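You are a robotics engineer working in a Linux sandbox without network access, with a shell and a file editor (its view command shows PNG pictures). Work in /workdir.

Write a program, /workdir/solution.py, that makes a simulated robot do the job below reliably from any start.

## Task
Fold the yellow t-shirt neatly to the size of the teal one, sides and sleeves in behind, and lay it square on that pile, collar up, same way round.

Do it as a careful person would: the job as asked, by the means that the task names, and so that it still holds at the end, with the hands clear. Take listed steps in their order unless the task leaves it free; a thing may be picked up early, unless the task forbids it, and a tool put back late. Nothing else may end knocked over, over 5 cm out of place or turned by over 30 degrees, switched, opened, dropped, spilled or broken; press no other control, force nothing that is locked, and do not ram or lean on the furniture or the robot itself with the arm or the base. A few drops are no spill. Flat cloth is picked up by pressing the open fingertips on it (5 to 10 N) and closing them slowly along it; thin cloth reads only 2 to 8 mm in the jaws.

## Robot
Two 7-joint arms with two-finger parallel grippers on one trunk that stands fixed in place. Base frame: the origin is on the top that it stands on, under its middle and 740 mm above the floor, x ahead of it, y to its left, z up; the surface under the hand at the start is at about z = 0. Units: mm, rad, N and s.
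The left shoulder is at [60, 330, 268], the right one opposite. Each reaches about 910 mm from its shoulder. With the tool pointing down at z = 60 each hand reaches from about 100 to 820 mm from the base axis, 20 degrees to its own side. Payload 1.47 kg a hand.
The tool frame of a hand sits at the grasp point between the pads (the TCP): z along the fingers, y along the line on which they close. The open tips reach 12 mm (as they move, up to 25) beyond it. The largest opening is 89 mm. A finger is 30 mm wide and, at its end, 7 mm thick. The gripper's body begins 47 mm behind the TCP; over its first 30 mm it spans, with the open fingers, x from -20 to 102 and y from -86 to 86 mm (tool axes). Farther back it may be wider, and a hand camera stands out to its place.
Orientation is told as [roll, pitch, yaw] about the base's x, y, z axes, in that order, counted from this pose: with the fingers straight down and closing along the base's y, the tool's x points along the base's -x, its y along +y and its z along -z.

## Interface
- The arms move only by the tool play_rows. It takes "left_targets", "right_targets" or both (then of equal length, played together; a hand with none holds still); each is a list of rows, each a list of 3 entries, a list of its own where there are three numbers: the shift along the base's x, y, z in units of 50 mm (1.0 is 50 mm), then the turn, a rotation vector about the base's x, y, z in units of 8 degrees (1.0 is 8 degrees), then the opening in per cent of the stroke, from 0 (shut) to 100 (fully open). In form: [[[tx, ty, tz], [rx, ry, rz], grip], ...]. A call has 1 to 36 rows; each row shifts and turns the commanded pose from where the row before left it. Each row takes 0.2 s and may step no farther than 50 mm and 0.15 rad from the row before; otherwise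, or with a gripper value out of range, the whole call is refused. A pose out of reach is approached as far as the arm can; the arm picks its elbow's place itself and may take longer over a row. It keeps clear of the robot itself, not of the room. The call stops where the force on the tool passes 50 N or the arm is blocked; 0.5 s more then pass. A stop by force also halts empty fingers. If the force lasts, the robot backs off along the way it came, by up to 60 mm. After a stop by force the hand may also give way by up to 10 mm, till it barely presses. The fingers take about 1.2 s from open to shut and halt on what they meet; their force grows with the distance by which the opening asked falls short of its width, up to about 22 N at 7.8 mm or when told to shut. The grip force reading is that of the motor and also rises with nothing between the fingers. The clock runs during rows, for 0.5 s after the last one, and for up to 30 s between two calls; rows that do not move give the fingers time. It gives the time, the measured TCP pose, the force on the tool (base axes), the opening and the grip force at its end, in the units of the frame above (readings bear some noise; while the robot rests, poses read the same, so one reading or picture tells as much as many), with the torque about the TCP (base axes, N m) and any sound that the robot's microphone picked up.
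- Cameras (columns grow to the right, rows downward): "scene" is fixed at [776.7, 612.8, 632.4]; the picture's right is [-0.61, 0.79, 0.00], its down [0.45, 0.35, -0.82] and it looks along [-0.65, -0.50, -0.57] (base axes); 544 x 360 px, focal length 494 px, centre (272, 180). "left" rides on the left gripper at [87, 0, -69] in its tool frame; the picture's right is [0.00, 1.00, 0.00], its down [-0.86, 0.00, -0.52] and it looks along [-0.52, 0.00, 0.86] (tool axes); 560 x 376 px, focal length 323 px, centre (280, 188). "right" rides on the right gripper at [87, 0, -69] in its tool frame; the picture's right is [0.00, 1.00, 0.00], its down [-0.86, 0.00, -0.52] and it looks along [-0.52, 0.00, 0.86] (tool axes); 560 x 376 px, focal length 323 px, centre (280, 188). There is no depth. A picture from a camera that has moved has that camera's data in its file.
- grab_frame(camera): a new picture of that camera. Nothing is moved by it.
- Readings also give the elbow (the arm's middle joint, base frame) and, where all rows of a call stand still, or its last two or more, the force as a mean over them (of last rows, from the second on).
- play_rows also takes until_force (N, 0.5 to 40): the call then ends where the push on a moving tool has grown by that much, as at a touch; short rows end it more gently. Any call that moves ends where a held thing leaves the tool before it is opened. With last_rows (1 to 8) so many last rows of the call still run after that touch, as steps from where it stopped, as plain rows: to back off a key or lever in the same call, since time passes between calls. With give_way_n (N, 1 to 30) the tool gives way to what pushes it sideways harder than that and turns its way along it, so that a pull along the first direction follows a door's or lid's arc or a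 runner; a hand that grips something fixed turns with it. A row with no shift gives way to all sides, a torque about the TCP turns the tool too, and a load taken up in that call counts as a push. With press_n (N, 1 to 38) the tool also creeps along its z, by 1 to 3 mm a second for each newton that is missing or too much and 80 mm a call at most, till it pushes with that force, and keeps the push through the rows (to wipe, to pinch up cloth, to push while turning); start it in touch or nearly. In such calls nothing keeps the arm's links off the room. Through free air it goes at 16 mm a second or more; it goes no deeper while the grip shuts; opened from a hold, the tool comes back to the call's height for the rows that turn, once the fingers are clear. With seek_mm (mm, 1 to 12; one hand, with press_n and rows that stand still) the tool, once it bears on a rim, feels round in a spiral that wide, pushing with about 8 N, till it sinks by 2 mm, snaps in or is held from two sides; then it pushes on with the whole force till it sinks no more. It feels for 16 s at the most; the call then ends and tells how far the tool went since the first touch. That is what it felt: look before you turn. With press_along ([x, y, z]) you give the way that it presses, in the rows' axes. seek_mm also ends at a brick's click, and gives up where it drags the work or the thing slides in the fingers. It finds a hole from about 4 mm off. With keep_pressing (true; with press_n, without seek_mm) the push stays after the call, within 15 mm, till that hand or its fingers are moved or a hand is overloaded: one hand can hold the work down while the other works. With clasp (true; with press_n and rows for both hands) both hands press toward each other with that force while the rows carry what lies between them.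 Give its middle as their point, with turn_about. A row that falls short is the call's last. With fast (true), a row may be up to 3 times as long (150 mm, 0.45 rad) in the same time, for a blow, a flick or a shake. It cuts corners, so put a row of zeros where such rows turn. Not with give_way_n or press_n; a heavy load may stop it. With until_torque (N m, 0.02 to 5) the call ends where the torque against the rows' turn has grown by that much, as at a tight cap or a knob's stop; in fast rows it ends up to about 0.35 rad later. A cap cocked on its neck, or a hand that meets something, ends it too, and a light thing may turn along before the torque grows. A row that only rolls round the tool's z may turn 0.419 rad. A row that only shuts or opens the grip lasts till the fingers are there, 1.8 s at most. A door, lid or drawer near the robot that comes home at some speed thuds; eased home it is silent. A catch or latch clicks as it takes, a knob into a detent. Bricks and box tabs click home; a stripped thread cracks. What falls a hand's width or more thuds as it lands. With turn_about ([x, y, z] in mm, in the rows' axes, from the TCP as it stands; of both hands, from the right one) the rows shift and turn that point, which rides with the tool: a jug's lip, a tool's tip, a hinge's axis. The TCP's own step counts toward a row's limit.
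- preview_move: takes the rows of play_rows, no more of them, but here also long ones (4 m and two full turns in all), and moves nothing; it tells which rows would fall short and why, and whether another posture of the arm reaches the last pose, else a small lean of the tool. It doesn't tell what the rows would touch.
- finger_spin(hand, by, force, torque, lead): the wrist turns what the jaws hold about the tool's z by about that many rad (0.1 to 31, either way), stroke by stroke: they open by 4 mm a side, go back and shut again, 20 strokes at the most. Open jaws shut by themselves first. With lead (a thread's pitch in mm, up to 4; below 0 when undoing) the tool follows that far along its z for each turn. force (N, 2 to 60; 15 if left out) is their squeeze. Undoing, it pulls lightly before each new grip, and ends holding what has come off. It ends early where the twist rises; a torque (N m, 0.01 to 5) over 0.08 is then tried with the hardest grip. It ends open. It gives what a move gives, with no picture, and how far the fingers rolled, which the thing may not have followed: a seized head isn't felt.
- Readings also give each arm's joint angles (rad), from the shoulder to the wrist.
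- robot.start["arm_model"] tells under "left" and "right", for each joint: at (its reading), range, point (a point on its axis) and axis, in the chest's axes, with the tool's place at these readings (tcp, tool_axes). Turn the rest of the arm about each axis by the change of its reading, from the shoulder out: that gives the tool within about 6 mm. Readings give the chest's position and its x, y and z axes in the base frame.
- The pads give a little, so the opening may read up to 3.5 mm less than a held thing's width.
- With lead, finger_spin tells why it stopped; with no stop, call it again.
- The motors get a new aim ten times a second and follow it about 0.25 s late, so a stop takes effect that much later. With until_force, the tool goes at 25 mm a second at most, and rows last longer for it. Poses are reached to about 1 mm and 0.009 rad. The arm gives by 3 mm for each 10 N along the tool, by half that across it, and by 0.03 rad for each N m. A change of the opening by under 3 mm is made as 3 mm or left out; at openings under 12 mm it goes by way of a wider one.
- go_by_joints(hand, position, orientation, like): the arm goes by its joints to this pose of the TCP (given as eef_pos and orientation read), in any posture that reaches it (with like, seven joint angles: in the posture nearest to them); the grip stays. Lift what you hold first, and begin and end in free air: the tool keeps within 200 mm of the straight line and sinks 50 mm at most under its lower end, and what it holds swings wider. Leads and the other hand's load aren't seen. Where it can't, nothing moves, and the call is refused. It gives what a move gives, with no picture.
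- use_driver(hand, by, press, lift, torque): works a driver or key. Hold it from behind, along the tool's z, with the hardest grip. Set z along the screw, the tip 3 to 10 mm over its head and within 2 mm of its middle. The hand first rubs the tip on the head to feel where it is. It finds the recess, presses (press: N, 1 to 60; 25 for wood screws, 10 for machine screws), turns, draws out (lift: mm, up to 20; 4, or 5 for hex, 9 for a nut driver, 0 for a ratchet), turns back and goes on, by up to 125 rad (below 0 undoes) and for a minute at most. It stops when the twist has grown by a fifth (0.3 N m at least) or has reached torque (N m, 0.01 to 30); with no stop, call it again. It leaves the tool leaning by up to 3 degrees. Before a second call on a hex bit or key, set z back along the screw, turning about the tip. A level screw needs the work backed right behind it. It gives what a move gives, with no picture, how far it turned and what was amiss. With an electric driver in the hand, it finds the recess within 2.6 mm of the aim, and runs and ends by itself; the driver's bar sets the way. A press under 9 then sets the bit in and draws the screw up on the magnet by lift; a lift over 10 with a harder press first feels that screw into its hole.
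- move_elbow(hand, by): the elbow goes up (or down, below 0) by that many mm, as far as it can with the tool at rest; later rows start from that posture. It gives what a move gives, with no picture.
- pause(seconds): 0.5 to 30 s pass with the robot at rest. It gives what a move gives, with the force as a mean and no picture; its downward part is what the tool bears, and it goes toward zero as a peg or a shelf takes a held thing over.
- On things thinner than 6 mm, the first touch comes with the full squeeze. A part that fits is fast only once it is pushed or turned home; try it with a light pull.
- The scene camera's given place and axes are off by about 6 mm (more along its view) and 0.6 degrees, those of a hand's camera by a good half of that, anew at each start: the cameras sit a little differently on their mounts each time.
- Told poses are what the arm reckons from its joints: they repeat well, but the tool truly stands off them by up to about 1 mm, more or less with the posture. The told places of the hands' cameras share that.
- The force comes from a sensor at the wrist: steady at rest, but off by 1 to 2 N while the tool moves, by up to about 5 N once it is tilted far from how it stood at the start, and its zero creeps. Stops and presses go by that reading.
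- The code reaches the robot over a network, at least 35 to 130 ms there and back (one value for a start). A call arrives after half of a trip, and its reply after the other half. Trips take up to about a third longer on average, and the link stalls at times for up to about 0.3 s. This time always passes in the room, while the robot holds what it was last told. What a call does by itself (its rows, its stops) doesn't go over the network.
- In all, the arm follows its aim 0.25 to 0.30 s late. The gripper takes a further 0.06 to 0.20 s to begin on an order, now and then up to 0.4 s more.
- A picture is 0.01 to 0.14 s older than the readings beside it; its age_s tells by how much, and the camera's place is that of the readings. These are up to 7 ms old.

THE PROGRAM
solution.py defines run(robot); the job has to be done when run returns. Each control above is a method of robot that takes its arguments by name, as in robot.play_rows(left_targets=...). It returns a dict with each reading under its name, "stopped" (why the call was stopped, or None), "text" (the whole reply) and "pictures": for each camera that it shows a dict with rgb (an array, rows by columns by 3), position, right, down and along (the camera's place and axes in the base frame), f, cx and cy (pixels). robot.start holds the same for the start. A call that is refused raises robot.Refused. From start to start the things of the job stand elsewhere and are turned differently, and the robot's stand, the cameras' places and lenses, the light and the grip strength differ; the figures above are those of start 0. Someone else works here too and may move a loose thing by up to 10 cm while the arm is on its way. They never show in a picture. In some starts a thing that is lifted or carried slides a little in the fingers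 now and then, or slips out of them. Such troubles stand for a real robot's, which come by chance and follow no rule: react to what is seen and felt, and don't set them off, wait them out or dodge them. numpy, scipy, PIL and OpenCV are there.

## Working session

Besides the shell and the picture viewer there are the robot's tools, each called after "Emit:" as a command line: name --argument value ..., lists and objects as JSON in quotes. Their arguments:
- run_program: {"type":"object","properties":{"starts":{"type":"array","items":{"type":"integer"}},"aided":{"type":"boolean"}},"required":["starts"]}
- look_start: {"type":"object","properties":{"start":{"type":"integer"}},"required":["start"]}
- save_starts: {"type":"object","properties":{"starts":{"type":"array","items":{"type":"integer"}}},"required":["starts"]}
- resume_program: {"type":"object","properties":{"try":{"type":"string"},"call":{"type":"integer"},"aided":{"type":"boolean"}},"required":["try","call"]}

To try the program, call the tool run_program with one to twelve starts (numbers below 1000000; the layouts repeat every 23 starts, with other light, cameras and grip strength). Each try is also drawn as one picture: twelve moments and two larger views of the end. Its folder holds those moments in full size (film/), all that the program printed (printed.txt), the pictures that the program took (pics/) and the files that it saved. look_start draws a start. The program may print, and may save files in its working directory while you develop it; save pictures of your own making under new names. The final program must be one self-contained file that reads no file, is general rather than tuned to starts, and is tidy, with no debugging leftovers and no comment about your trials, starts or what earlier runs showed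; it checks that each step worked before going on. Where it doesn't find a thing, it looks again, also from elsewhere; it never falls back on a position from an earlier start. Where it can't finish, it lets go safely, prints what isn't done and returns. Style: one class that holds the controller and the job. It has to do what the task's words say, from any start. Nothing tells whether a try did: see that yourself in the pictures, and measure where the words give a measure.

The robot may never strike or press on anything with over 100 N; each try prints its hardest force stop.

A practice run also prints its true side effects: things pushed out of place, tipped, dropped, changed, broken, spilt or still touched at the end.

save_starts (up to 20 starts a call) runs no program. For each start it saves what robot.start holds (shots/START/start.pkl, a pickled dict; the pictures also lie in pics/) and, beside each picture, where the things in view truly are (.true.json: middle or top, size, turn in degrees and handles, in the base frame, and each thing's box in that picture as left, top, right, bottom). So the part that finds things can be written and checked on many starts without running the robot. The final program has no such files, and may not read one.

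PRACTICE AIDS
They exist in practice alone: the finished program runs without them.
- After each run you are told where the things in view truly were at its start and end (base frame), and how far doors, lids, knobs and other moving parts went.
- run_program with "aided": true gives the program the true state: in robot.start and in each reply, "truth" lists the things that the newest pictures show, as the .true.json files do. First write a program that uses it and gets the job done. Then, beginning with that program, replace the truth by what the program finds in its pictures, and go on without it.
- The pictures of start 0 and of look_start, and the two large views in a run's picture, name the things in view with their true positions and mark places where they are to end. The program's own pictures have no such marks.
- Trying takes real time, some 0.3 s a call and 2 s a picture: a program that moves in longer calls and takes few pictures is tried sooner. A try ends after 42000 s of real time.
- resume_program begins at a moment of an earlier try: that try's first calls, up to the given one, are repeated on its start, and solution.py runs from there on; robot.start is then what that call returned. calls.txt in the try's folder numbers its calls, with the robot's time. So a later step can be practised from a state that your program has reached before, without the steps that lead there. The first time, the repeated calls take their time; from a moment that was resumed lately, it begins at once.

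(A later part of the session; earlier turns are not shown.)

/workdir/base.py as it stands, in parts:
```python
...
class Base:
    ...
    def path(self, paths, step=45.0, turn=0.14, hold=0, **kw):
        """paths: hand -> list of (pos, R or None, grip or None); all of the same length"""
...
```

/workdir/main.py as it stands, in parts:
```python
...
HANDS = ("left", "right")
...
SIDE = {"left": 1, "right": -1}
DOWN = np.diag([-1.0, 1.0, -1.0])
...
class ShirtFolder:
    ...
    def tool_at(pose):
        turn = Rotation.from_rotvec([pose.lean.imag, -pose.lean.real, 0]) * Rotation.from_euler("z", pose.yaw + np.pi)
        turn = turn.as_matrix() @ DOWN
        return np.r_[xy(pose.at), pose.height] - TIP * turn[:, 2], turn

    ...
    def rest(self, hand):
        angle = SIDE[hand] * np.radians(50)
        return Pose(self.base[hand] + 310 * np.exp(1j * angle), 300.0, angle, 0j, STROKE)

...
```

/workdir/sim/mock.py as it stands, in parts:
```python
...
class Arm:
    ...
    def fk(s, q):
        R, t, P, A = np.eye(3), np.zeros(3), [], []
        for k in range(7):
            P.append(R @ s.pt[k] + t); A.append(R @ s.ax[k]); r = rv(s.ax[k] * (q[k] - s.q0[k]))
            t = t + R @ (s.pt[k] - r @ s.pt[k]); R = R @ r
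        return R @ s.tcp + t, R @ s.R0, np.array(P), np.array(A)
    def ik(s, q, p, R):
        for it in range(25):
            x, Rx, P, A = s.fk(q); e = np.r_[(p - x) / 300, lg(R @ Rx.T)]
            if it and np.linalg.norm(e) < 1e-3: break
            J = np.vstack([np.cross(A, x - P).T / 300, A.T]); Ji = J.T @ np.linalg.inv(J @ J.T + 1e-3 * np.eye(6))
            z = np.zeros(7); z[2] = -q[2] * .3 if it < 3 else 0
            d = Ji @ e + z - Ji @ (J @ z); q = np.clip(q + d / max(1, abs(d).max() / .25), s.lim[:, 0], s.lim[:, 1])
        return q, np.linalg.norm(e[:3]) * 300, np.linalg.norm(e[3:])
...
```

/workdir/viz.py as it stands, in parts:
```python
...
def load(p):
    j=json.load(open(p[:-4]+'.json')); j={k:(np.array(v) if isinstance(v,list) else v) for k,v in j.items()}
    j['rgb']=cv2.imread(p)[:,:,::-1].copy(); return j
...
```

```bash
cd /workdir; ls runs | tail -30; cat runs/014*/log.txt | cut -c1-260 | tail -90
```

```text
008_start20
008_start3
009_start0
009_start11
009_start18
009_start19
009_start20
010_start0
010_start10
010_start13
010_start14
010_start15
010_start16
010_start18
010_start19
010_start20
010_start21
010_start3
010_start4
011_start0
011_start10
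011_start11
011_start13
011_start14
011_start18
011_start4
011_start7
012_start21
013_start21
014_start21
TRUTH found corners [(-83-89j), (97-107j), (99+106j), (-80+87j)] own [((47-91j), 62.0), ((-33-83j), 53.0), ((-44-23j), 52.0), ((62-3j), 57.0)] neck (16-83j) 47.0 top 83.0 open 0.28
TRUTH found folded teal t-shirt [537.0, 228.0, 31.0] 53.0 believed (541+229j) 54.0
TRUTH found folded white t-shirt [524.0, 229.0, 10.0] 52.0 believed (541+229j) 54.0
  legs (541+229j)/54 -> (464+259j)/57 cost 10 via left (464+259j)/57 0.1s
  #168 preview nexpr>/slide/push_pile/push_pile/approach/feasible: left hand would fall short: row 3, 4, 5, 6, 7, 8, 9, 10 (row 3: joint 6, 7 at its end (1 is at the shoulder); short by 68.0 mm and 0.209 rad; another posture of the arm reaches the last pose)
  #169 preview nexpr>/slide/push_pile/push_pile/approach/feasible: left hand would fall short: row 4, 5, 6, 7, 8, 9, 10, 11, 12, 13 (row 4: joint 5, 6 at its end (1 is at the shoulder); short by 18.0 mm and 0.175 rad; another posture of the arm reaches the las
  #170 preview nexpr>/slide/push_pile/push_pile/approach/feasible: left hand would fall short: row 3, 4, 5, 6, 7, 8, 9, 10 (row 3: joint 6, 7 at its end (1 is at the shoulder); short by 42.0 mm and 0.105 rad; another posture of the arm reaches the last pose)
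  #171 preview nexpr>/slide/push_pile/push_pile/approach/feasible: left hand would fall short: row 5, 6, 7, 8, 9, 10, 11, 12, 13 (row 5: joint 6 at its end (1 is at the shoulder); short by 51.0 mm and 0.471 rad; another posture of the arm reaches the last pose
  #172 preview nexpr>/slide/push_pile/push_pile/approach/feasible: left hand would fall short: row 3, 4, 5, 6, 7 (row 3: joint 6, 7 at its end (1 is at the shoulder); short by 6.0 mm and 0.017 rad; another posture of the arm reaches the last pose)
  push False ['left'] [541.+229.j 464.+259.j] [54. 57.]
  #173 preview nexpr>/slide/push_pile/push_pile/approach/feasible: left hand would fall short: row 3, 4, 5, 6, 7, 8, 9 (row 3: joint 6, 7 at its end (1 is at the shoulder); short by 64.0 mm and 0.192 rad; no clear posture reaches the last pose from here; it do
  #174 preview nexpr>/slide/push_pile/push_pile/approach/feasible: left hand would fall short: row 4, 5, 6, 7, 8, 9, 10, 11, 12 (row 4: joint 5, 6 at its end (1 is at the shoulder); short by 14.0 mm and 0.122 rad; no clear posture reaches the last pose from he
  #175 preview nexpr>/slide/push_pile/push_pile/approach/feasible: left hand would fall short: row 3, 4, 5, 6, 7, 8, 9 (row 3: joint 6, 7 at its end (1 is at the shoulder); short by 38.0 mm and 0.087 rad; another posture of the arm reaches the last pose)
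  #176 preview nexpr>/slide/push_pile/push_pile/approach/feasible: left hand would fall short: row 5, 6, 7, 8, 9, 10, 11, 12 (row 5: joint 6 at its end (1 is at the shoulder); short by 47.0 mm and 0.436 rad; another posture of the arm reaches the last pose)
  #177 preview nexpr>/slide/push_pile/push_pile/approach/feasible: left hand would fall short: row 4, 5, 6, 7, 8, 9 (row 4: joint 6, 7 at its end (1 is at the shoulder); short by 97.0 mm and 0.175 rad; another posture of the arm reaches the last pose)
  push False ['left'] [541.+229.j 530.+235.j] [54. 53.]
  #178 preview nexpr>/slide/push_pile/push_pile/approach/feasible: left hand would fall short: row 3, 4, 5, 6, 7, 8, 9, 10 (row 3: joint 6 at its end (1 is at the shoulder); short by 6.0 mm and 0.035 rad; another posture of the arm reaches the last pose)
  #179 preview nexpr>/slide/push_pile/push_pile/approach/feasible: left hand would fall short: row 2, 3, 4, 5, 6, 7, 8, 9, 10 (row 2: joint 6, 7 at its end (1 is at the shoulder); short by 8.0 mm and 0.052 rad; another posture of the arm reaches the last pose)
  #180 preview nexpr>/slide/push_pile/push_pile/approach/feasible: left hand would fall short: row 4, 5, 6, 7, 8, 9, 10 (row 4: joint 6 at its end (1 is at the shoulder); short by 76.0 mm and 0.332 rad; another posture of the arm reaches the last pose)
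  #181 preview nexpr>/slide/push_pile/push_pile/approach/feasible: left hand would fall short: row 2, 3, 4, 5, 6, 7, 8, 9, 10 (row 2: joint 6, 7 at its end (1 is at the shoulder); short by 5.0 mm and 0.035 rad; another posture of the arm reaches the last pose)
  #182 preview nexpr>/slide/push_pile/push_pile/approach/feasible: left hand would fall short: row 4, 5, 9, 10 (row 4: joint 6 at its end (1 is at the shoulder); short by 44.0 mm and 0.192 rad; another posture of the arm reaches the last pose)
  push False ['left'] [541.+229.j 512.+179.j] [54. 44.]
  #184 [1564|598.7] slide/push_pile/push_pile n=25 L[397, 307, 133] F[-1, 0, 0] w88.7/0 R[259, -567, 324] F[0, 0, 0] w88.4/0
  #185 [1605|602.3] slide/push_pile/push_pile n=15 L[421, 244, 133] F[0, 1, 0] w88.7/0
  push True ['left'] [541.+229.j 569.+195.j] [54. 63.]
  #188 [1622|608.2] find_pile/top_shirt/fly n=25 L[522, 208, 352] F[0, 0, -1] w88.7/0 R[259, -567, 324] F[0, 0, 0] w88.4/0
  pile (570+191j) yaw 60 size (189+229j) edges [(-45, 542.0), (45, 670.0)]
TRUTH found corners [(-86-88j), (95-107j), (99+106j), (-80+89j)] own [((45-92j), 62.0), ((-35-82j), 53.0), ((-45-22j), 52.0), ((62-3j), 57.0)] neck (14-83j) 47.0 top 83.0 open 0.28
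TRUTH found folded teal t-shirt [567.0, 190.0, 31.0] 58.0 believed (570+191j) 60.0
TRUTH found folded white t-shirt [554.0, 190.0, 10.0] 57.0 believed (570+191j) 60.0
  legs (570+191j)/60 -> (464+259j)/57 cost 12 via left (464+259j)/57 0.1s
  #191 preview nexpr>/slide/push_pile/push_pile/approach/feasible: left hand would fall short: row 2, 3, 4, 5, 6, 7, 8, 9, 10, 11 (row 2: joint 6 at its end (1 is at the shoulder); short by 4.0 mm and 0.017 rad; another posture of the arm reaches the last pose
  #192 preview nexpr>/slide/push_pile/push_pile/approach/feasible: left hand would fall short: row 3, 4, 5, 6, 7, 8, 10, 11 (row 3: joint 6, 7 at its end (1 is at the shoulder); short by 80.0 mm and 0.175 rad; another posture of the arm reaches the last pose)
  #193 preview nexpr>/slide/push_pile/push_pile/approach/feasible: left hand would fall short: row 3, 4, 5, 6, 7 (row 3: joint 6 at its end (1 is at the shoulder); short by 49.0 mm and 0.07 rad; another posture of the arm reaches the last pose)
  push False ['left'] [570.+191.j 464.+259.j] [60. 57.]
  #194 preview nexpr>/slide/push_pile/push_pile/approach/feasible: left hand would fall short: row 3, 4, 5, 6, 7, 8, 9 (row 3: joint 6 at its end (1 is at the shoulder); short by 21.0 mm and 0.105 rad; another posture of the arm reaches the last pose)
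  #195 preview nexpr>/slide/push_pile/push_pile/approach/feasible: left hand would fall short: row 2, 3, 4, 5, 6, 7, 8, 9 (row 2: joint 6, 7 at its end (1 is at the shoulder); short by 10.0 mm and 0.07 rad; another posture of the arm reaches the last pose)
  #196 preview nexpr>/slide/push_pile/push_pile/approach/feasible: left hand would fall short: row 3, 4, 5, 6, 7, 8, 9 (row 3: joint 6 at its end (1 is at the shoulder); short by 3.0 mm and 0.017 rad; another posture of the arm reaches the last pose)
  #197 preview nexpr>/slide/push_pile/push_pile/approach/feasible: left hand would fall short: row 2, 3, 4, 5, 6, 7, 8, 9 (row 2: joint 6, 7 at its end (1 is at the shoulder); short by 8.0 mm and 0.052 rad; another posture of the arm reaches the last pose)
  #198 preview nexpr>/slide/push_pile/push_pile/approach/feasible: left hand would fall short: row 4, 5, 6, 7, 8, 9 (row 4: joint 6 at its end (1 is at the shoulder); short by 68.0 mm and 0.332 rad; another posture of the arm reaches the last pose)
  push False ['left'] [570.+191.j 560.+183.j] [60. 60.]
  #199 preview nexpr>/slide/push_pile/push_pile/approach/feasible: left hand would fall short: row 2, 3, 4, 5, 6, 7, 8, 9, 10 (row 2: joint 6 at its end (1 is at the shoulder); short by 4.0 mm and 0.017 rad; another posture of the arm reaches the last pose)
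  #200 preview nexpr>/slide/push_pile/push_pile/approach/feasible: left hand would fall short: row 3, 4, 5, 6, 7, 8, 9, 10 (row 3: joint 6 at its end (1 is at the shoulder); short by 80.0 mm and 0.175 rad; another posture of the arm reaches the last pose)
  #201 preview nexpr>/slide/push_pile/push_pile/approach/feasible: left hand would fall short: row 3, 4, 5, 6, 7, 8, 9, 10 (row 3: joint 6 at its end (1 is at the shoulder); short by 48.0 mm and 0.07 rad; another posture of the arm reaches the last pose)
  push False ['left'] [570.+191.j 515.+212.j] [60. 48.]
  #202 preview nexpr>/slide/push_pile/push_pile/approach/feasible: left hand would fall short: row 3, 4, 5, 6, 7, 8, 9, 10 (row 3: joint 6 at its end (1 is at the shoulder); short by 25.0 mm and 0.122 rad; another posture of the arm reaches the last pose)
  #203 preview nexpr>/slide/push_pile/push_pile/approach/feasible: left hand would fall short: row 2, 3, 4, 5, 6, 7, 8, 9, 10 (row 2: joint 6, 7 at its end (1 is at the shoulder); short by 10.0 mm and 0.07 rad; another posture of the arm reaches the last pose)
  #204 preview nexpr>/slide/push_pile/push_pile/approach/feasible: left hand would fall short: row 3, 4, 5, 6, 7, 8, 9, 10 (row 3: joint 6 at its end (1 is at the shoulder); short by 9.0 mm and 0.052 rad; another posture of the arm reaches the last pose)
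  #205 preview nexpr>/slide/push_pile/push_pile/approach/feasible: left hand would fall short: row 2, 3, 4, 5, 6, 7, 8, 9, 10 (row 2: joint 6, 7 at its end (1 is at the shoulder); short by 8.0 mm and 0.052 rad; another posture of the arm reaches the last pose)
  #206 preview nexpr>/slide/push_pile/push_pile/approach/feasible: left hand would fall short: row 4, 5, 6, 7, 8, 9, 10 (row 4: joint 6 at its end (1 is at the shoulder); short by 82.0 mm and 0.401 rad; another posture of the arm reaches the last pose)
  push False ['left'] [570.+191.j 549.+136.j] [60. 48.]
  #207 preview nexpr>/slide/push_pile/push_pile/approach/feasible: left hand would fall short: row 2, 3, 4, 5, 6, 7, 8, 9, 10 (row 2: joint 6 at its end (1 is at the shoulder); short by 4.0 mm and 0.017 rad; no clear posture reaches the last pose from here; it
  #208 preview nexpr>/slide/push_pile/push_pile/approach/feasible: left hand would fall short: row 3, 4, 5, 6, 7, 8, 9, 10 (row 3: joint 6 at its end (1 is at the shoulder); short by 83.0 mm and 0.175 rad; another posture of the arm reaches the last pose)
  #209 preview nexpr>/slide/push_pile/push_pile/approach/feasible: left hand would fall short: row 3, 4, 5, 6, 7, 8, 9, 10 (row 3: joint 6 at its end (1 is at the shoulder); short by 50.0 mm and 0.087 rad; another posture of the arm reaches the last pose)
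  push False ['left'] [570.+191.j 520.+242.j] [60. 68.]
  #210 preview nexpr>/slide/push_pile/push_pile/approach/feasible: left hand would fall short: row 2, 3, 4, 5, 6, 7, 8, 9, 10, 11, 12 (row 2: joint 6 at its end (1 is at the shoulder); short by 4.0 mm and 0.017 rad; another posture of the arm reaches the last 
  #211 preview nexpr>/slide/push_pile/push_pile/approach/feasible: left hand would fall short: row 3, 4, 5, 6, 7, 8, 9 (row 3: joint 6 at its end (1 is at the shoulder); short by 83.0 mm and 0.175 rad; another posture of the arm reaches the last pose)
  #212 preview nexpr>/slide/push_pile/push_pile/approach/feasible: left hand would fall short: row 3, 4, 5, 6, 7 (row 3: joint 6 at its end (1 is at the shoulder); short by 49.0 mm and 0.07 rad; another posture of the arm reaches the last pose)
  push False ['left'] [570.+191.j 404.+306.j] [60. 60.]
  #213 preview nexpr>/slide/push_pile/push_pile/approach/feasible: left hand would fall short: row 3, 4, 5, 6, 7, 8 (row 3: joint 6 at its end (1 is at the shoulder); short by 21.0 mm and 0.105 rad; another posture of the arm reaches the last pose)
  #214 preview nexpr>/slide/push_pile/push_pile/approach/feasible: left hand would fall short: row 2, 3, 4, 5, 6, 7, 8, 9, 10, 11, 12 (row 2: joint 6, 7 at its end (1 is at the shoulder); short by 10.0 mm and 0.07 rad; another posture of the arm reaches the la
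  #215 preview nexpr>/slide/push_pile/push_pile/approach/feasible: left hand would fall short: row 3, 4, 5, 6, 7 (row 3: joint 6 at its end (1 is at the shoulder); short by 3.0 mm and 0.017 rad; another posture of the arm reaches the last pose)
  #216 preview nexpr>/slide/push_pile/push_pile/approach/feasible: left hand would fall short: row 2, 3, 4, 5, 6, 7, 8, 9, 10, 11, 12 (row 2: joint 6, 7 at its end (1 is at the shoulder); short by 8.0 mm and 0.052 rad; another posture of the arm reaches the la
  #217 preview nexpr>/slide/push_pile/push_pile/approach/feasible: left hand would fall short: row 4, 5, 6 (row 4: joint 6 at its end (1 is at the shoulder); short by 68.0 mm and 0.332 rad; another posture of the arm reaches the last pose)
  push False ['left'] [570.+191.j 408. +52.j] [60. 60.]
  #218 preview nexpr>/slide/push_pile/push_pile/approach/feasible: left hand would fall short: row 2, 3, 4, 5, 6, 7, 8, 9, 10 (row 2: joint 6 at its end (1 is at the shoulder); short by 4.0 mm and 0.017 rad; another posture of the arm reaches the last pose)
  #219 preview nexpr>/slide/push_pile/push_pile/approach/feasible: left hand would fall short: row 3, 4, 5, 6, 7, 8 (row 3: joint 6, 7 at its end (1 is at the shoulder); short by 81.0 mm and 0.175 rad; another posture of the arm reaches the last pose)
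  #220 preview nexpr>/slide/push_pile/push_pile/approach/feasible: left hand would fall short: row 3, 4, 5, 6, 7 (row 3: joint 6 at its end (1 is at the shoulder); short by 48.0 mm and 0.07 rad; another posture of the arm reaches the last pose)
  push False ['left'] [570.+191.j 356.+370.j] [60. 60.]
  #221 preview nexpr>/slide/push_pile/push_pile/approach/feasible: left hand would fall short: row 4, 5, 6 (row 4: joint 6 at its end (1 is at the shoulder); short by 81.0 mm and 0.454 rad; another posture of the arm reaches the last pose)
  #222 preview nexpr>/slide/push_pile/push_pile/approach/feasible: left hand would fall short: row 2, 3, 4, 5, 6, 7, 8, 9, 10, 11, 12, 13 (row 2: joint 6, 7 at its end (1 is at the shoulder); short by 7.0 mm and 0.052 rad; another posture of the arm reaches th
  #223 preview nexpr>/slide/push_pile/push_pile/approach/feasible: left hand would fall short: row 4, 5, 6 (row 4: joint 6 at its end (1 is at the shoulder); short by 57.0 mm and 0.297 rad; another posture of the arm reaches the last pose)
  #224 preview nexpr>/slide/push_pile/push_pile/approach/feasible: left hand would fall short: row 2, 3, 4, 5, 6, 7, 8, 9, 10, 11, 12, 13 (row 2: joint 6, 7 at its end (1 is at the shoulder); short by 5.0 mm and 0.035 rad; another posture of the arm reaches th
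  #225 preview nexpr>/slide/push_pile/push_pile/approach/feasible: left hand would fall short: row 4, 5 (row 4: joint 6 at its end (1 is at the shoulder); short by 16.0 mm and 0.087 rad; another posture of the arm reaches the last pose)
  push False ['left'] [570.+191.j 454. +52.j] [60. 79.]
  #226 preview nexpr>/slide/push_pile/push_pile/approach/feasible: left hand would fall short: row 2, 3, 4, 5, 6, 7, 8, 9, 10, 11, 15 (row 2: joint 6 at its end (1 is at the shoulder); short by 4.0 mm and 0.017 rad; another posture of the arm reaches the last 
  #227 preview nexpr>/slide/push_pile/push_pile/approach/feasible: left hand would fall short: row 3, 4, 5, 6, 7, 8, 9 (row 3: joint 6 at its end (1 is at the shoulder); short by 80.0 mm and 0.175 rad; another posture of the arm reaches the last pose)
  #228 preview nexpr>/slide/push_pile/push_pile/approach/feasible: left hand would fall short: row 3, 4, 5, 6, 7, 8 (row 3: joint 6 at its end (1 is at the shoulder); short by 48.0 mm and 0.07 rad; another posture of the arm reaches the last pose)
  push False ['left'] [570.+191.j 412.+364.j] [60. 35.]
Traceback (most recent call last):
  File "solution.py", line 1582, in run
    job.run()
    ~~~~~~~^^
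  File "solution.py", line 1569, in run
    self.bring_home()
    ~~~~~~~~~~~~~~~^^
  File "solution.py", line 1206, in bring_home
    raise Hitch("the pile is not back in its place")
<run_path>.Hitch: the pile is not back in its place
```

```bash
cd /workdir; cat > /tmp/ik.py <<'E'
import sys; sys.path.insert(0,'/workdir/sim'); sys.path.insert(0,'/workdir')
import mock, pickle, numpy as np
exec(open('/workdir/main.py').read())
st=pickle.load(open('/workdir/shots/0/start.pkl','rb'))
class R: start=st
j=ShirtFolder(R())
for h in HANDS:
    a=mock.Arm(st['arm_model'][h]); print(h, st['arm_model'][h]['range'])
    p,Rm=j.tool_at(j.rest(h))
    q=np.array([-SIDE[h]*.7,-.5,0,1.0,0,1.0,0.])
    for k in range(30): q,e,f=a.ik(q,p,Rm)
    print(np.round(q,2),e,f,p,Rotation.from_matrix(Rm@DOWN).as_euler('xyz'), a.fk(q)[2][3])
E
python3 /tmp/ik.py; grep -l "go_by_joints" runs/01*/calls.txt; grep -ih "someone\|moved by" runs/*/*.txt | head; ls runs/010_start0 | head -50
```

```text
left [[-3.05433, 3.05433], [-2.02458, 2.05949], [-3.05433, 3.05433], [-0.05236, 3.15905], [-3.05433, 3.05433], [-1.65806, 3.10669], [-3.05433, 3.05433]]
[-0.86 -0.58 -0.01  2.29 -0.    1.43  0.  ] 0.00031875232137118276 0.0 [259.264159   567.47377737 324.        ] [ 0.          0.         -2.26892803] [-15.5541462  241.91310718 542.20081239]
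right [[-3.05433, 3.05433], [-2.02458, 2.05949], [-3.05433, 3.05433], [-0.05236, 3.15905], [-3.05433, 3.05433], [-1.65806, 3.10669], [-3.05433, 3.05433]]
[-0.74 -0.58 -0.1   2.29 -0.05  1.43  0.06] 0.011804311530640335 2.3997995106787503e-05 [ 259.264159   -567.47377737  324.        ] [0.         0.         2.26892803] [ -30.12400372 -254.85868365  541.55638607]
runs/014_start21/calls.txt
calls.txt
film
film.png
log.txt
note01.png
note02.png
note03.png
note04.png
note05.png
note06.png
note07.png
note08.png
note09.png
note10.png
note11.png
note12.png
note13.png
note14.png
note15.png
note16.png
pics
printed.txt
scene032_held.jpg
scene034_held.jpg
scene037_free.jpg
scene057_held.jpg
scene059_held.jpg
scene062_free.jpg
scene082_held.jpg
scene084_held.jpg
scene087_free.jpg
scene107_held.jpg
scene109_held.jpg
scene111_held.jpg
scene114_free.jpg
scene163_held.jpg
scene165_held.jpg
scene168_free.jpg
scene187_held.jpg
scene189_held.jpg
scene191_held.jpg
scene194_free.jpg
scene219_held.jpg
scene221_held.jpg
scene223_held.jpg
scene226_free.jpg
scene250_held.jpg
scene253_free.jpg
scene273_held.jpg
scene276_free.jpg
```

```bash
cd /workdir; for s in 0 3 4 10 13 14 15 16 18 19 20 21; do echo "== $s"; grep -h "^NOTE" runs/010_start$s/log.txt | cut -c1-170; done
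```

```text
== 0
NOTE 1 spread score=-1840.0 hems=[0.0, 0.0] sleeves=[0.0, 0.0] front=0.0 misfit=inf ends=[] at (683+305j) -176
NOTE 2 drawn score=441.06 ends=[(508.53+272.4j), (301.9-117.27j)]
NOTE 3 drawn score=421.52 ends=[(353.07+271.64j), (437.81-141.27j)]
NOTE 4 drawn score=467.7 ends=[(512.49+269.84j), (272.12-131.37j)]
NOTE 5 spread score=680.0 hems=[1.0, 1.0] sleeves=[0.0, 1.0] front=0.0 misfit=199.15 ends=[(200.86-61.26j), (279.72-509.56j)] at (89-99j) -47
NOTE 6 hitch the fingers caught no cloth 
NOTE 7 spread score=-652.0 hems=[0.0, 0.0] sleeves=[0.0, 0.0] front=0.0 misfit=inf ends=[] at (93-104j) -47
NOTE 8 drawn score=488.11 ends=[(358.05+282.67j), (480.5-189.83j)]
NOTE 9 spread score=716.0 hems=[1.0, 0.0] sleeves=[1.0, 1.0] front=1.0 misfit=190.84 ends=[(199-36.41j), (281.04-503.73j)] at (458-363j) 153
NOTE 10 spread score=828.0 hems=[1.0, 1.0] sleeves=[1.0, 1.0] front=0.0 misfit=100.57 ends=[(164.7-87.96j), (164.77-541.23j)] at (38-324j) 2
NOTE 11 spread score=940.0 hems=[1.0, 1.0] sleeves=[0.0, 0.0] front=1.0 misfit=29.43 ends=[(447.5+167.88j), (180.96+73.13j)] at (430-258j) 109
NOTE 12 spread score=940.0 hems=[1.0, 1.0] sleeves=[0.0, 1.0] front=1.0 misfit=16.78 ends=[(445.84+168.68j), (182.16+70.42j)] at (406-273j) 106
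NOTE 13 spread score=1100.0 hems=[1.0, 1.0] sleeves=[0.0, 1.0] front=1.0 misfit=10.07 ends=[(445.37+168.81j), (183.51+69.43j)] at (453-268j) 110
NOTE 14 spread score=1040.0 hems=[1.0, 1.0] sleeves=[0.0, 0.0] front=1.0 misfit=11.51 ends=[(444.74+166.48j), (183.28+70.46j)] at (452-265j) 109
NOTE 15 spread score=1120.0 hems=[1.0, 1.0] sleeves=[0.0, 1.0] front=1.0 misfit=7.3 ends=[(443.51+167.31j), (181.76+69.98j)] at (430-264j) 107
NOTE 16 end 
== 3
NOTE 1 spread score=-2264.0 hems=[0.0, 0.0] sleeves=[0.0, 0.0] front=0.0 misfit=inf ends=[] at (-135+18j) 17
NOTE 2 drawn score=448.68 ends=[(528.19-169.81j), (338.72+236.91j)]
NOTE 3 drawn score=498.14 ends=[(537.27-165.58j), (382.76+308j)]
NOTE 4 spread score=652.0 hems=[0.0, 1.0] sleeves=[1.0, 1.0] front=0.0 misfit=145.62 ends=[(614.5+392.3j), (615.33-91.93j)] at (379+19j) 38
NOTE 5 spread score=876.0 hems=[1.0, 1.0] sleeves=[1.0, 1.0] front=0.0 misfit=124.53 ends=[(310.97+454.29j), (229.95-3.24j)] at (137+251j) -9
NOTE 6 spread score=996.0 hems=[1.0, 1.0] sleeves=[1.0, 0.0] front=0.0 misfit=13.35 ends=[(697.11+274.92j), (647.33-3.76j)] at (272+205j) -12
NOTE 7 fold folds=[1.0] misfit=10.97 box=[280.05, 441.43] at (277+211j) -12
NOTE 8 hitch stopped in row 7 (right hand): the held thing left the tool; the commanded pose is now the measured one 
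NOTE 9 fold folds=[1.0] misfit=11.04 box=[264.14, 437.46] at (277+212j) -12
NOTE 10 hitch the fingers caught no cloth 
NOTE 11 hitch no clear way for the arms 
NOTE 12 hitch no clear way for the arms 
NOTE 13 hitch no clear way for the arms 
NOTE 14 hitch no clear way for the arms 
NOTE 15 hitch no clear way for the arms 
NOTE 16 hitch no clear way for the arms 
NOTE 17 hitch no clear way for the arms 
NOTE 18 hitch no clear way for the arms 
NOTE 19 hitch no clear way for the arms 
NOTE 20 hitch no clear way for the arms 
NOTE 21 hitch no clear way for the arms 
NOTE 22 hitch no clear way for the arms 
NOTE 23 hitch no clear way for the arms 
NOTE 24 hitch no clear way for the arms 
NOTE 25 hitch no clear way for the arms 
NOTE 26 hitch no clear way for the arms 
NOTE 27 hitch no clear way for the arms 
NOTE 28 hitch no clear way for the arms 
NOTE 29 hitch no clear way for the arms 
NOTE 30 hitch no clear way for the arms 
NOTE 31 hitch no clear way for the arms 
NOTE 32 hitch no clear way for the arms 
NOTE 33 end 
== 4
NOTE 1 spread score=-1524.0 hems=[0.0, 0.0] sleeves=[0.0, 0.0] front=0.0 misfit=inf ends=[] at (380-499j) 84
NOTE 2 drawn score=432.93 ends=[(354.02+287.33j), (506.95-117.68j)]
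NOTE 3 drawn score=417.03 ends=[(357.73+285.15j), (447.94-122j)]
NOTE 4 drawn score=391.09 ends=[(371.02+300.68j), (458.5-80.5j)]
NOTE 5 drawn score=398.38 ends=[(684+109.21j), (310.01-28.04j)]
NOTE 6 spread score=56.0 hems=[0.0, 0.0] sleeves=[0.0, 0.0] front=0.0 misfit=inf ends=[(648.81+41.09j), (401.25-252.53j)] at (625-39j) -88
NOTE 7 spread score=256.0 hems=[0.0, 0.0] sleeves=[0.0, 0.0] front=0.0 misfit=inf ends=[(448.48+247.37j), (662.41-6.98j)] at (400-72j) 68
NOTE 8 spread score=680.0 hems=[1.0, 1.0] sleeves=[1.0, 1.0] front=0.0 misfit=53.23 ends=[(677.99+70.02j), (492.63-249.82j)] at (718-103j) 161
NOTE 9 spread score=944.0 hems=[1.0, 1.0] sleeves=[0.0, 0.0] front=0.0 misfit=13.58 ends=[(193.13+140.87j), (194.4-142.5j)] at (609+2j) 179
NOTE 10 sleeve  at (607+2j) 179
NOTE 11 fold folds=[1.0] misfit=16.8 box=[298.65, 434.76] at (605-1j) 179
NOTE 12 sleeve  at (605-1j) 179
NOTE 13 fold folds=[1.0, -1.0] misfit=30.4 box=[182.95, 430.54] at (602-1j) 178
NOTE 14 fold folds=[1.0, -1.0, 0.0] misfit=11.71 box=[193.97, 233.63] at (600+6j) 178
NOTE 15 pile low=[-8.92, -16.89] high=[21.11, -15.67] at (740-196j) -89
== 10
NOTE 1 spread score=-2116.0 hems=[0.0, 0.0] sleeves=[0.0, 0.0] front=0.0 misfit=inf ends=[] at (800+14j) 147
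NOTE 2 drawn score=434.56 ends=[(689.44+95.67j), (264.67+4j)]
NOTE 3 drawn score=498.99 ends=[(675.7+100.3j), (244.06-150.06j)]
NOTE 4 spread score=728.0 hems=[0.0, 1.0] sleeves=[1.0, 1.0] front=0.0 misfit=151.05 ends=[(695.85+125.14j), (384.53-244.97j)] at (301-16j) -0
NOTE 5 spread score=848.0 hems=[1.0, 1.0] sleeves=[1.0, 1.0] front=0.0 misfit=99.23 ends=[(365.84+402.67j), (202.68-42.8j)] at (170+210j) -18
NOTE 6 spread score=1032.0 hems=[1.0, 1.0] sleeves=[1.0, 0.0] front=0.0 misfit=13.02 ends=[(602.93+228.37j), (653.19-48.92j)] at (239+15j) 10
NOTE 7 fold folds=[1.0] misfit=14.17 box=[283.33, 441.23] at (238+23j) 9
NOTE 8 fold folds=[1.0, -1.0] misfit=14.54 box=[208.35, 437.61] at (237+29j) 8
NOTE 9 hitch the fingers caught no cloth 
NOTE 10 fold folds=[1.0, -1.0] misfit=16.9 box=[206.11, 425.78] at (239+29j) 8
NOTE 11 hitch the fingers caught no cloth 
NOTE 12 fold folds=[1.0, -1.0] misfit=20.09 box=[207.14, 423.25] at (239+31j) 7
NOTE 13 hitch the fingers caught no cloth 
NOTE 14 fold folds=[1.0, -1.0] misfit=19.74 box=[208.25, 421.66] at (240+32j) 7
NOTE 15 hitch the fingers caught no cloth 
NOTE 16 fold folds=[1.0, -1.0] misfit=21.72 box=[208.63, 422.15] at (240+35j) 7
NOTE 17 hitch the fingers caught no cloth 
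NOTE 18 fold folds=[1.0, -1.0] misfit=26.14 box=[209.35, 420.55] at (240+35j) 7
NOTE 19 hitch the fingers caught no cloth 
NOTE 20 fold folds=[1.0, -1.0] misfit=27.44 box=[209.07, 420.55] at (239+36j) 6
NOTE 21 hitch the fingers caught no cloth 
NOTE 22 fold folds=[1.0, -1.0] misfit=26.34 box=[209.13, 420.94] at (241+37j) 6
NOTE 23 hitch the fingers caught no cloth 
NOTE 24 fold folds=[1.0, -1.0] misfit=26.61 box=[208.45, 419.86] at (239+38j) 6
NOTE 25 hitch the fingers caught no cloth 
NOTE 26 fold folds=[1.0, -1.0] misfit=29.5 box=[207.63, 420.84] at (238+38j) 6
NOTE 27 hitch the fingers caught no cloth 
NOTE 28 fold folds=[1.0, -1.0] misfit=31.34 box=[207.93, 419.69] at (237+38j) 6
NOTE 29 hitch the fingers caught no cloth 
NOTE 30 fold folds=[1.0, -1.0] misfit=34.17 box=[208.89, 419.62] at (235+39j) 6
NOTE 31 hitch the fingers caught no cloth 
NOTE 32 end 
== 13
NOTE 1 spread score=-1904.0 hems=[0.0, 0.0] sleeves=[0.0, 0.0] front=0.0 misfit=inf ends=[] at (814-14j) 157
NOTE 2 drawn score=466.8 ends=[(687.46+89.51j), (234.67-24j)]
NOTE 3 spread score=784.0 hems=[1.0, 1.0] sleeves=[1.0, 0.0] front=0.0 misfit=150.16 ends=[(670.48+98.54j), (380.02-248.89j)] at (714+49j) -157
NOTE 4 spread score=1120.0 hems=[1.0, 1.0] sleeves=[0.0, 1.0] front=0.0 misfit=10.86 ends=[(239.88+203.18j), (237.92-80.95j)] at (655+69j) -179
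NOTE 5 sleeve  at (654+70j) -179
NOTE 6 fold folds=[1.0] misfit=34.01 box=[289.42, 427.83] at (658+17j) 174
NOTE 7 fold folds=[1.0, -1.0] misfit=54.97 box=[184.27, 426.5] at (658+38j) 173
NOTE 8 fold folds=[1.0, -1.0, 0.0] misfit=37.19 box=[185.1, 268.51] at (659+53j) 179
NOTE 9 pile low=[-6.76, 7.75] high=[8.23, 37.67] at (777+328j) -63
== 14
NOTE 1 spread score=-1796.0 hems=[0.0, 0.0] sleeves=[0.0, 0.0] front=0.0 misfit=inf ends=[] at (766+406j) -179
NOTE 2 drawn score=431.75 ends=[(503.13+276.58j), (356.12-129.37j)]
NOTE 3 drawn score=446.58 ends=[(375.25+282.58j), (538.19-133.21j)]
NOTE 4 spread score=504.0 hems=[1.0, 1.0] sleeves=[0.0, 1.0] front=1.0 misfit=127.53 ends=[(435.43+248.39j), (584.2-158.1j)] at (692-122j) 142
NOTE 5 spread score=156.0 hems=[0.0, 0.0] sleeves=[0.0, 0.0] front=0.0 misfit=inf ends=[(599.42+140j), (600.08-142.22j)] at (190+16j) -3
NOTE 6 spread score=408.0 hems=[1.0, 0.0] sleeves=[1.0, 0.0] front=0.0 misfit=105.97 ends=[(174.7+105.39j), (305.96-256.78j)] at (93-235j) 38
NOTE 7 spread score=332.0 hems=[1.0, 1.0] sleeves=[0.0, 1.0] front=1.0 misfit=60.8 ends=[(427.76+209.03j), (171.82+60.49j)] at (172+145j) -47
NOTE 8 spread score=1044.0 hems=[1.0, 1.0] sleeves=[0.0, 1.0] front=0.0 misfit=18.67 ends=[(253.35+142.62j), (253.44-141.17j)] at (669+3j) -179
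NOTE 9 fold folds=[1.0] misfit=15.48 box=[329.57, 433.67] at (675+4j) -179
NOTE 10 fold folds=[1.0, -1.0] misfit=13.64 box=[188.03, 431.23] at (671+23j) -176
NOTE 11 fold folds=[1.0, -1.0, 0.0] misfit=19.75 box=[182.52, 213.77] at (667+30j) -173
NOTE 12 pile low=[-30.44, 53.5] high=[-27.72, 162.08] at (443+637j) -17
== 15
NOTE 1 spread score=-1532.0 hems=[0.0, 0.0] sleeves=[0.0, 0.0] front=0.0 misfit=inf ends=[] at (707-136j) 136
NOTE 2 drawn score=442.87 ends=[(505.92+291.36j), (341.16-119.72j)]
NOTE 3 drawn score=440.63 ends=[(317.03-266j), (275.53+172.67j)]
NOTE 4 spread score=424.0 hems=[0.0, 1.0] sleeves=[0.0, 1.0] front=0.0 misfit=123.5 ends=[(341.04+327.09j), (200.42-57.18j)] at (373+332j) -127
NOTE 5 spread score=124.0 hems=[0.0, 0.0] sleeves=[0.0, 0.0] front=0.0 misfit=inf ends=[(178.35+80.57j), (362.56-140.79j)] at (156+27j) 23
NOTE 6 spread score=676.0 hems=[1.0, 1.0] sleeves=[1.0, 0.0] front=1.0 misfit=74.79 ends=[(335.03+404.51j), (205.1+45.6j)] at (221+1j) 62
NOTE 7 spread score=836.0 hems=[1.0, 1.0] sleeves=[1.0, 1.0] front=1.0 misfit=27.97 ends=[(172.66+84.52j), (366.7-145.55j)] at (167+8j) 23
NOTE 8 spread score=1088.0 hems=[1.0, 1.0] sleeves=[0.0, 1.0] front=0.0 misfit=14.19 ends=[(131.69+90.86j), (317.39-122.55j)] at (529+241j) -140
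NOTE 9 spread score=1112.0 hems=[1.0, 1.0] sleeves=[0.0, 0.0] front=0.0 misfit=8.4 ends=[(133.38+94.01j), (314.13-124.48j)] at (534+249j) -140
NOTE 10 spread score=1160.0 hems=[1.0, 1.0] sleeves=[0.0, 0.0] front=0.0 misfit=9.47 ends=[(133.26+94.78j), (313.8-124.11j)] at (540+252j) -140
NOTE 11 drawn score=479.03 ends=[(497.67+282.78j), (434.01-192j)]
NOTE 12 spread score=700.0 hems=[1.0, 0.0] sleeves=[1.0, 1.0] front=0.0 misfit=179.68 ends=[(348.51+353.77j), (191.23-83.96j)] at (410-50j) 121
NOTE 13 spread score=876.0 hems=[1.0, 1.0] sleeves=[1.0, 1.0] front=1.0 misfit=103.54 ends=[(414.89+454.72j), (184.89+55.45j)] at (177+305j) -27
NOTE 14 end 
== 16
NOTE 1 spread score=-1444.0 hems=[0.0, 0.0] sleeves=[0.0, 0.0] front=0.0 misfit=inf ends=[] at (470-95j) 10
NOTE 2 drawn score=441.47 ends=[(447.83+292j), (366.98-142j)]
NOTE 3 drawn score=501.14 ends=[(359.38-285.79j), (443.1+208.3j)]
NOTE 4 spread score=764.0 hems=[1.0, 0.0] sleeves=[1.0, 1.0] front=1.0 misfit=139.59 ends=[(637.52+36.03j), (324.87-336.88j)] at (386+70j) -77
NOTE 5 spread score=1116.0 hems=[1.0, 1.0] sleeves=[1.0, 1.0] front=1.0 misfit=21.13 ends=[(466.42+301.26j), (161.8-60.91j)] at (232+200j) -42
NOTE 6 spread score=1468.0 hems=[1.0, 1.0] sleeves=[1.0, 1.0] front=0.0 misfit=9.31 ends=[(248.84+152.33j), (106.87-92.48j)] at (541-163j) 152
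NOTE 7 spread score=1220.0 hems=[1.0, 1.0] sleeves=[0.0, 1.0] front=0.0 misfit=9.47 ends=[(248.44+151.86j), (109.46-93.51j)] at (549-157j) 154
NOTE 8 spread score=1136.0 hems=[1.0, 1.0] sleeves=[1.0, 1.0] front=0.0 misfit=9.15 ends=[(249.2+153.67j), (108.75-92.89j)] at (538-169j) 151
NOTE 9 spread score=1112.0 hems=[1.0, 1.0] sleeves=[0.0, 1.0] front=0.0 misfit=9.72 ends=[(249.31+152.55j), (110.02-93.37j)] at (543-146j) 155
NOTE 10 spread score=1264.0 hems=[1.0, 1.0] sleeves=[0.0, 1.0] front=0.0 misfit=9.0 ends=[(249.87+152.32j), (110.28-93.13j)] at (543-162j) 153
NOTE 11 drawn score=501.25 ends=[(440.47+295.84j), (333.69-193.9j)]
NOTE 12 spread score=628.0 hems=[0.0, 1.0] sleeves=[1.0, 1.0] front=1.0 misfit=144.68 ends=[(636.47+35.64j), (323.65-336.7j)] at (227-116j) -1
NOTE 13 spread score=828.0 hems=[1.0, 1.0] sleeves=[1.0, 1.0] front=0.0 misfit=86.96 ends=[(343.8+345j), (646.97-15.28j)] at (606+255j) -141
NOTE 14 end 
== 18
NOTE 1 spread score=-1420.0 hems=[0.0, 0.0] sleeves=[0.0, 0.0] front=0.0 misfit=inf ends=[] at (853+44j) -160
NOTE 2 drawn score=455.37 ends=[(651.92-172.23j), (220.67-26j)]
NOTE 3 drawn score=504.33 ends=[(680+100.84j), (184.67+6j)]
NOTE 4 spread score=736.0 hems=[1.0, 0.0] sleeves=[1.0, 1.0] front=1.0 misfit=213.09 ends=[(260.38+76.83j), (340-376.66j)] at (531-255j) 149
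NOTE 5 spread score=760.0 hems=[1.0, 1.0] sleeves=[1.0, 1.0] front=0.0 misfit=125.1 ends=[(246.51+7.73j), (323.14-427.68j)] at (140-247j) 15
NOTE 6 spread score=1004.0 hems=[1.0, 1.0] sleeves=[0.0, 1.0] front=0.0 misfit=12.99 ends=[(632.92+109.52j), (682.17-169.67j)] at (266-111j) 10
NOTE 7 fold folds=[1.0] misfit=46.22 box=[309.52, 436.66] at (277-123j) 11
NOTE 8 fold folds=[1.0, -1.0] misfit=42.64 box=[199.56, 434.0] at (279-130j) 13
NOTE 9 fold folds=[1.0, -1.0, 0.0] misfit=10.6 box=[198.67, 234.93] at (281-137j) 18
NOTE 10 pile low=[27.91, 45.23] high=[143.91, 33.63] at (512+231j) 14
== 19
NOTE 1 spread score=-1792.0 hems=[0.0, 0.0] sleeves=[0.0, 0.0] front=0.0 misfit=inf ends=[] at (546-245j) 49
NOTE 2 drawn score=446.32 ends=[(645.45-232.34j), (226.7-77.91j)]
NOTE 3 drawn score=501.66 ends=[(646-233.31j), (201.48-0.78j)]
NOTE 4 spread score=744.0 hems=[0.0, 1.0] sleeves=[1.0, 1.0] front=0.0 misfit=190.45 ends=[(188.17-53.61j), (502.15-427.4j)] at (426+4j) -101
NOTE 5 spread score=872.0 hems=[1.0, 1.0] sleeves=[1.0, 1.0] front=1.0 misfit=84.64 ends=[(228.87+6.67j), (310.85-458.89j)] at (126-247j) 10
NOTE 6 spread score=1248.0 hems=[1.0, 1.0] sleeves=[1.0, 1.0] front=0.0 misfit=13.91 ends=[(298.7+50.2j), (297.52-230.62j)] at (705-81j) -180
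NOTE 7 fold folds=[1.0] misfit=8.81 box=[332.15, 438.89] at (702-69j) -177
NOTE 8 hitch the fingers caught no cloth 
NOTE 9 fold folds=[1.0] misfit=21.81 box=[334.99, 435.56] at (705-77j) -178
NOTE 10 hitch the fingers caught no cloth 
NOTE 11 fold folds=[1.0] misfit=20.44 box=[327.09, 434.81] at (709-86j) -179
NOTE 12 hitch stopped in row 5 (left hand): the held thing left the tool; the commanded pose is now the measured one 
NOTE 13 fold folds=[1.0] misfit=15.3 box=[320.4, 433.08] at (707-91j) -180
NOTE 14 hitch stopped in row 5 (left hand): the held thing left the tool; the commanded pose is now the measured one 
NOTE 15 fold folds=[1.0] misfit=11.9 box=[321.56, 436.55] at (709-98j) 179
NOTE 16 hitch stopped in row 5 (left hand): the held thing left the tool; the commanded pose is now the measured one 
NOTE 17 fold folds=[1.0] misfit=13.45 box=[313.01, 430.0] at (708-112j) 177
NOTE 18 hitch stopped in row 5 (left hand): the held thing left the tool; the commanded pose is now the measured one 
NOTE 19 fold folds=[1.0] misfit=15.53 box=[315.2, 434.02] at (709-114j) 177
NOTE 20 fold folds=[1.0, -1.0] misfit=12.32 box=[196.01, 441.01] at (711-84j) -179
NOTE 21 hitch the fingers caught no cloth 
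NOTE 22 fold folds=[1.0, -1.0] misfit=23.56 box=[196.78, 426.39] at (715-86j) -180
NOTE 23 hitch the fingers caught no cloth 
NOTE 24 fold folds=[1.0, -1.0] misfit=25.19 box=[198.04, 421.73] at (715-88j) -180
NOTE 25 hitch the fingers caught no cloth 
NOTE 26 fold folds=[1.0, -1.0] misfit=29.18 box=[199.18, 419.8] at (716-92j) 179
NOTE 27 hitch the fingers caught no cloth 
NOTE 28 fold folds=[1.0, -1.0] misfit=32.67 box=[200.4, 418.55] at (716-93j) 179
NOTE 29 hitch the fingers caught no cloth 
NOTE 30 end 
== 20
NOTE 1 spread score=-1792.0 hems=[0.0, 0.0] sleeves=[0.0, 0.0] front=0.0 misfit=inf ends=[] at (805+27j) -157
NOTE 2 drawn score=434.75 ends=[(654-175.92j), (251.3-12.09j)]
NOTE 3 drawn score=452.38 ends=[(641.06+228.62j), (325.95-95.95j)]
NOTE 4 spread score=584.0 hems=[0.0, 1.0] sleeves=[1.0, 1.0] front=0.0 misfit=148.41 ends=[(636.35-12.27j), (355.06-348.89j)] at (253-221j) 8
NOTE 5 spread score=1020.0 hems=[1.0, 1.0] sleeves=[1.0, 1.0] front=1.0 misfit=16.87 ends=[(645.17+134.13j), (646.23-254.33j)] at (747-104j) 176
NOTE 6 spread score=1172.0 hems=[1.0, 1.0] sleeves=[1.0, 1.0] front=0.0 misfit=14.2 ends=[(636.09+124.06j), (682.61-154.26j)] at (258-115j) 12
NOTE 7 fold folds=[1.0] misfit=23.52 box=[329.45, 439.5] at (267-125j) 14
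NOTE 8 fold folds=[1.0, -1.0] misfit=17.35 box=[187.97, 443.56] at (266-123j) 14
NOTE 9 fold folds=[1.0, -1.0, 0.0] misfit=17.05 box=[189.58, 224.98] at (266-129j) 17
NOTE 10 pile low=[39.15, 47.73] high=[114.01, 129.68] at (395+279j) -21
== 21
NOTE 1 spread score=-1612.0 hems=[0.0, 0.0] sleeves=[0.0, 0.0] front=0.0 misfit=inf ends=[] at (556-342j) 140
NOTE 2 drawn score=460.54 ends=[(678.34+3j), (221.33-54j)]
NOTE 3 drawn score=483.31 ends=[(676+8.62j), (196-47.83j)]
NOTE 4 spread score=376.0 hems=[0.0, 1.0] sleeves=[0.0, 1.0] front=0.0 misfit=130.5 ends=[(616.82+14.79j), (314.52-344.61j)] at (270-278j) 17
NOTE 5 spread score=844.0 hems=[1.0, 1.0] sleeves=[0.0, 1.0] front=0.0 misfit=17.54 ends=[(286.38+161.77j), (134.08-102.91j)] at (300-294j) 72
NOTE 6 spread score=948.0 hems=[1.0, 1.0] sleeves=[0.0, 0.0] front=0.0 misfit=12.58 ends=[(562.06+78.47j), (513.78-198.62j)] at (145-9j) -8
NOTE 7 fold folds=[1.0] misfit=12.45 box=[301.26, 432.44] at (147-20j) -7
NOTE 8 fold folds=[1.0, -1.0] misfit=11.73 box=[198.0, 441.11] at (151-20j) -6
NOTE 9 fold folds=[1.0, -1.0, 0.0] misfit=12.72 box=[193.96, 228.02] at (153-20j) -5
NOTE 10 hitch the fingers caught no cloth 
NOTE 11 fold folds=[1.0, -1.0, 0.0] misfit=12.91 box=[194.94, 226.43] at (166-27j) -2
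NOTE 12 hitch stopped in row 10 (left hand): the held thing left the tool; the commanded pose is now the measured one 
NOTE 13 fold folds=[1.0, -1.0] misfit=90.79 box=[189.97, 354.24] at (121-74j) 18
NOTE 14 hitch the fingers caught no cloth 
NOTE 15 fold folds=[1.0, -1.0] misfit=93.87 box=[191.77, 338.72] at (146-66j) 18
NOTE 16 hitch the fingers caught no cloth 
NOTE 17 fold folds=[1.0, -1.0, 0.0] misfit=100.64 box=[194.92, 331.2] at (206-44j) 17
NOTE 18 pile low=[-16.92, -21.31] high=[38.1, 106.42] at (464+261j) -33
```

```bash
cd /workdir; for s in 15 16; do echo "== $s"; awk '/^NOTE (8|6) /{f=1} /^NOTE (9|7) /{if(f&&c++>0)exit} f' runs/010_start$s/log.txt | grep -i "preview\|NOTE" | cut -c1-300 | head -24; done; grep -n "go_by_joints" -B1 -A1 runs/014_start21/calls.txt | cut -c1-250 | head -20; grep "go_by\|park" runs/014_start21/log.txt | cut -c1-200 | head -20
```

```text
== 15
NOTE 6 spread score=676.0 hems=[1.0, 1.0] sleeves=[1.0, 0.0] front=1.0 misfit=74.79 ends=[(335.03+404.51j), (205.1+45.6j)] at (221+1j) 62
NOTE 7 spread score=836.0 hems=[1.0, 1.0] sleeves=[1.0, 1.0] front=1.0 misfit=27.97 ends=[(172.66+84.52j), (366.7-145.55j)] at (167+8j) 23
  #181 preview nexpr>/lay_out/lay_out/plan_take/approach/feasible: left hand would fall short: row 5 (row 5: the arm would meet the robot's body; short by 12.0 mm and 0.0 rad; another posture of the arm reaches the last pose)
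  #182 preview nexpr>/lay_out/lay_out/plan_take/approach/feasible: left hand would fall short: row 8 (row 8: the arm would meet the robot's body; short by 13.0 mm and 0.0 rad; another posture of the arm reaches the last pose)
  #183 preview nexpr>/lay_out/lay_out/plan_take/approach/feasible: left hand would fall short: row 5 (row 5: the arm would meet the robot's body; short by 12.0 mm and 0.0 rad; another posture of the arm reaches the last pose)
  #184 preview nexpr>/lay_out/lay_out/plan_take/approach/feasible: left hand would fall short: row 8 (row 8: the arm would meet the robot's body; short by 13.0 mm and 0.0 rad; another posture of the arm reaches the last pose)
  #185 preview nexpr>/lay_out/lay_out/plan_take/approach/feasible: left hand would fall short: row 5 (row 5: the arm would meet the robot's body; short by 12.0 mm and 0.0 rad; another posture of the arm reaches the last pose)
  #186 preview nexpr>/lay_out/lay_out/plan_take/approach/feasible: left hand would fall short: row 8 (row 8: the arm would meet the robot's body; short by 13.0 mm and 0.0 rad; another posture of the arm reaches the last pose)
  #187 preview nexpr>/lay_out/lay_out/plan_take/approach/feasible: left hand would fall short: row 5 (row 5: the arm would meet the robot's body; short by 12.0 mm and 0.0 rad; another posture of the arm reaches the last pose)
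  #188 preview nexpr>/lay_out/lay_out/plan_take/approach/feasible: left hand would fall short: row 8 (row 8: the arm would meet the robot's body; short by 13.0 mm and 0.0 rad; another posture of the arm reaches the last pose)
  #189 preview nexpr>/lay_out/lay_out/plan_take/approach/feasible: left hand would fall short: row 5 (row 5: the arm would meet the robot's body; short by 12.0 mm and 0.0 rad; another posture of the arm reaches the last pose)
  #190 preview nexpr>/lay_out/lay_out/plan_take/approach/feasible: left hand would fall short: row 8 (row 8: the arm would meet the robot's body; short by 13.0 mm and 0.0 rad; another posture of the arm reaches the last pose)
  #191 preview nexpr>/lay_out/lay_out/plan_take/approach/feasible: left hand would fall short: row 5 (row 5: the arm would meet the robot's body; short by 12.0 mm and 0.0 rad; another posture of the arm reaches the last pose)
  #192 preview nexpr>/lay_out/lay_out/plan_take/approach/feasible: left hand would fall short: row 8 (row 8: the arm would meet the robot's body; short by 13.0 mm and 0.0 rad; another posture of the arm reaches the last pose)
NOTE 8 spread score=1088.0 hems=[1.0, 1.0] sleeves=[0.0, 1.0] front=0.0 misfit=14.19 ends=[(131.69+90.86j), (317.39-122.55j)] at (529+241j) -140
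== 16
NOTE 6 spread score=1468.0 hems=[1.0, 1.0] sleeves=[1.0, 1.0] front=0.0 misfit=9.31 ends=[(248.84+152.33j), (106.87-92.48j)] at (541-163j) 152
NOTE 7 spread score=1220.0 hems=[1.0, 1.0] sleeves=[0.0, 1.0] front=0.0 misfit=9.47 ends=[(248.44+151.86j), (109.46-93.51j)] at (549-157j) 154
NOTE 8 spread score=1136.0 hems=[1.0, 1.0] sleeves=[1.0, 1.0] front=0.0 misfit=9.15 ends=[(249.2+153.67j), (108.75-92.89j)] at (538-169j) 151
346-346 522.8 s preview_move
347:347 525.5 s go_by_joints
348-348 526.7 s move_elbow
  #9 [25|383.6] prepare/park n=19 L[258, 568, 325] F[0, 0, 0] w88.7/0
  #34 [140|419.8] stack/stack/park n=13 L[259, 568, 324] F[0, 0, 0] w88.7/0
  #74 [879|474.1] bring_home/park n=16 L[259, 568, 323] F[0, 0, 0] w88.7/0
  #90 [1061|501.6] bring_home/park n=16 L[259, 568, 324] F[0, 0, 0] w88.7/0
  #98 [1149|516.5] top_shirt/fly/park n=3 L[256, 190, 39] F[0, 0, 0] w88.7/0 R[552, 80, 77] F[0, 0, 0] w88.4/0
  #99 preview find_pile/find_pile/top_shirt/fly/park/feasible: left hand would fall short: row 1, 2, 3, 4 (row 1: the arm would meet the robot's body; short by 84.0 mm and 0.0 rad; another posture of 
  #100 preview find_pile/find_pile/top_shirt/fly/park/feasible: left hand would fall short: row 1, 2, 3, 4 (row 1: the arm would meet the robot's body; short by 84.0 mm and 0.0 rad; another posture of
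  #102 [1165|522.7] top_shirt/fly/park n=23 R[260, -568, 324] F[0, 0, 0] w88.4/0
  #103 preview find_pile/find_pile/top_shirt/fly/park/feasible: left hand would fall short: row 1, 2, 3, 4 (row 1: the arm would meet the robot's body; short by 84.0 mm and 0.0 rad; another posture of
  #104 [1187|525.5] find_pile/find_pile/find_pile/top_shirt/fly/park n=0 
  #119 [1262|547.2] bring_home/park n=16 L[258, 568, 325] F[-1, 0, 0] w88.7/0
```

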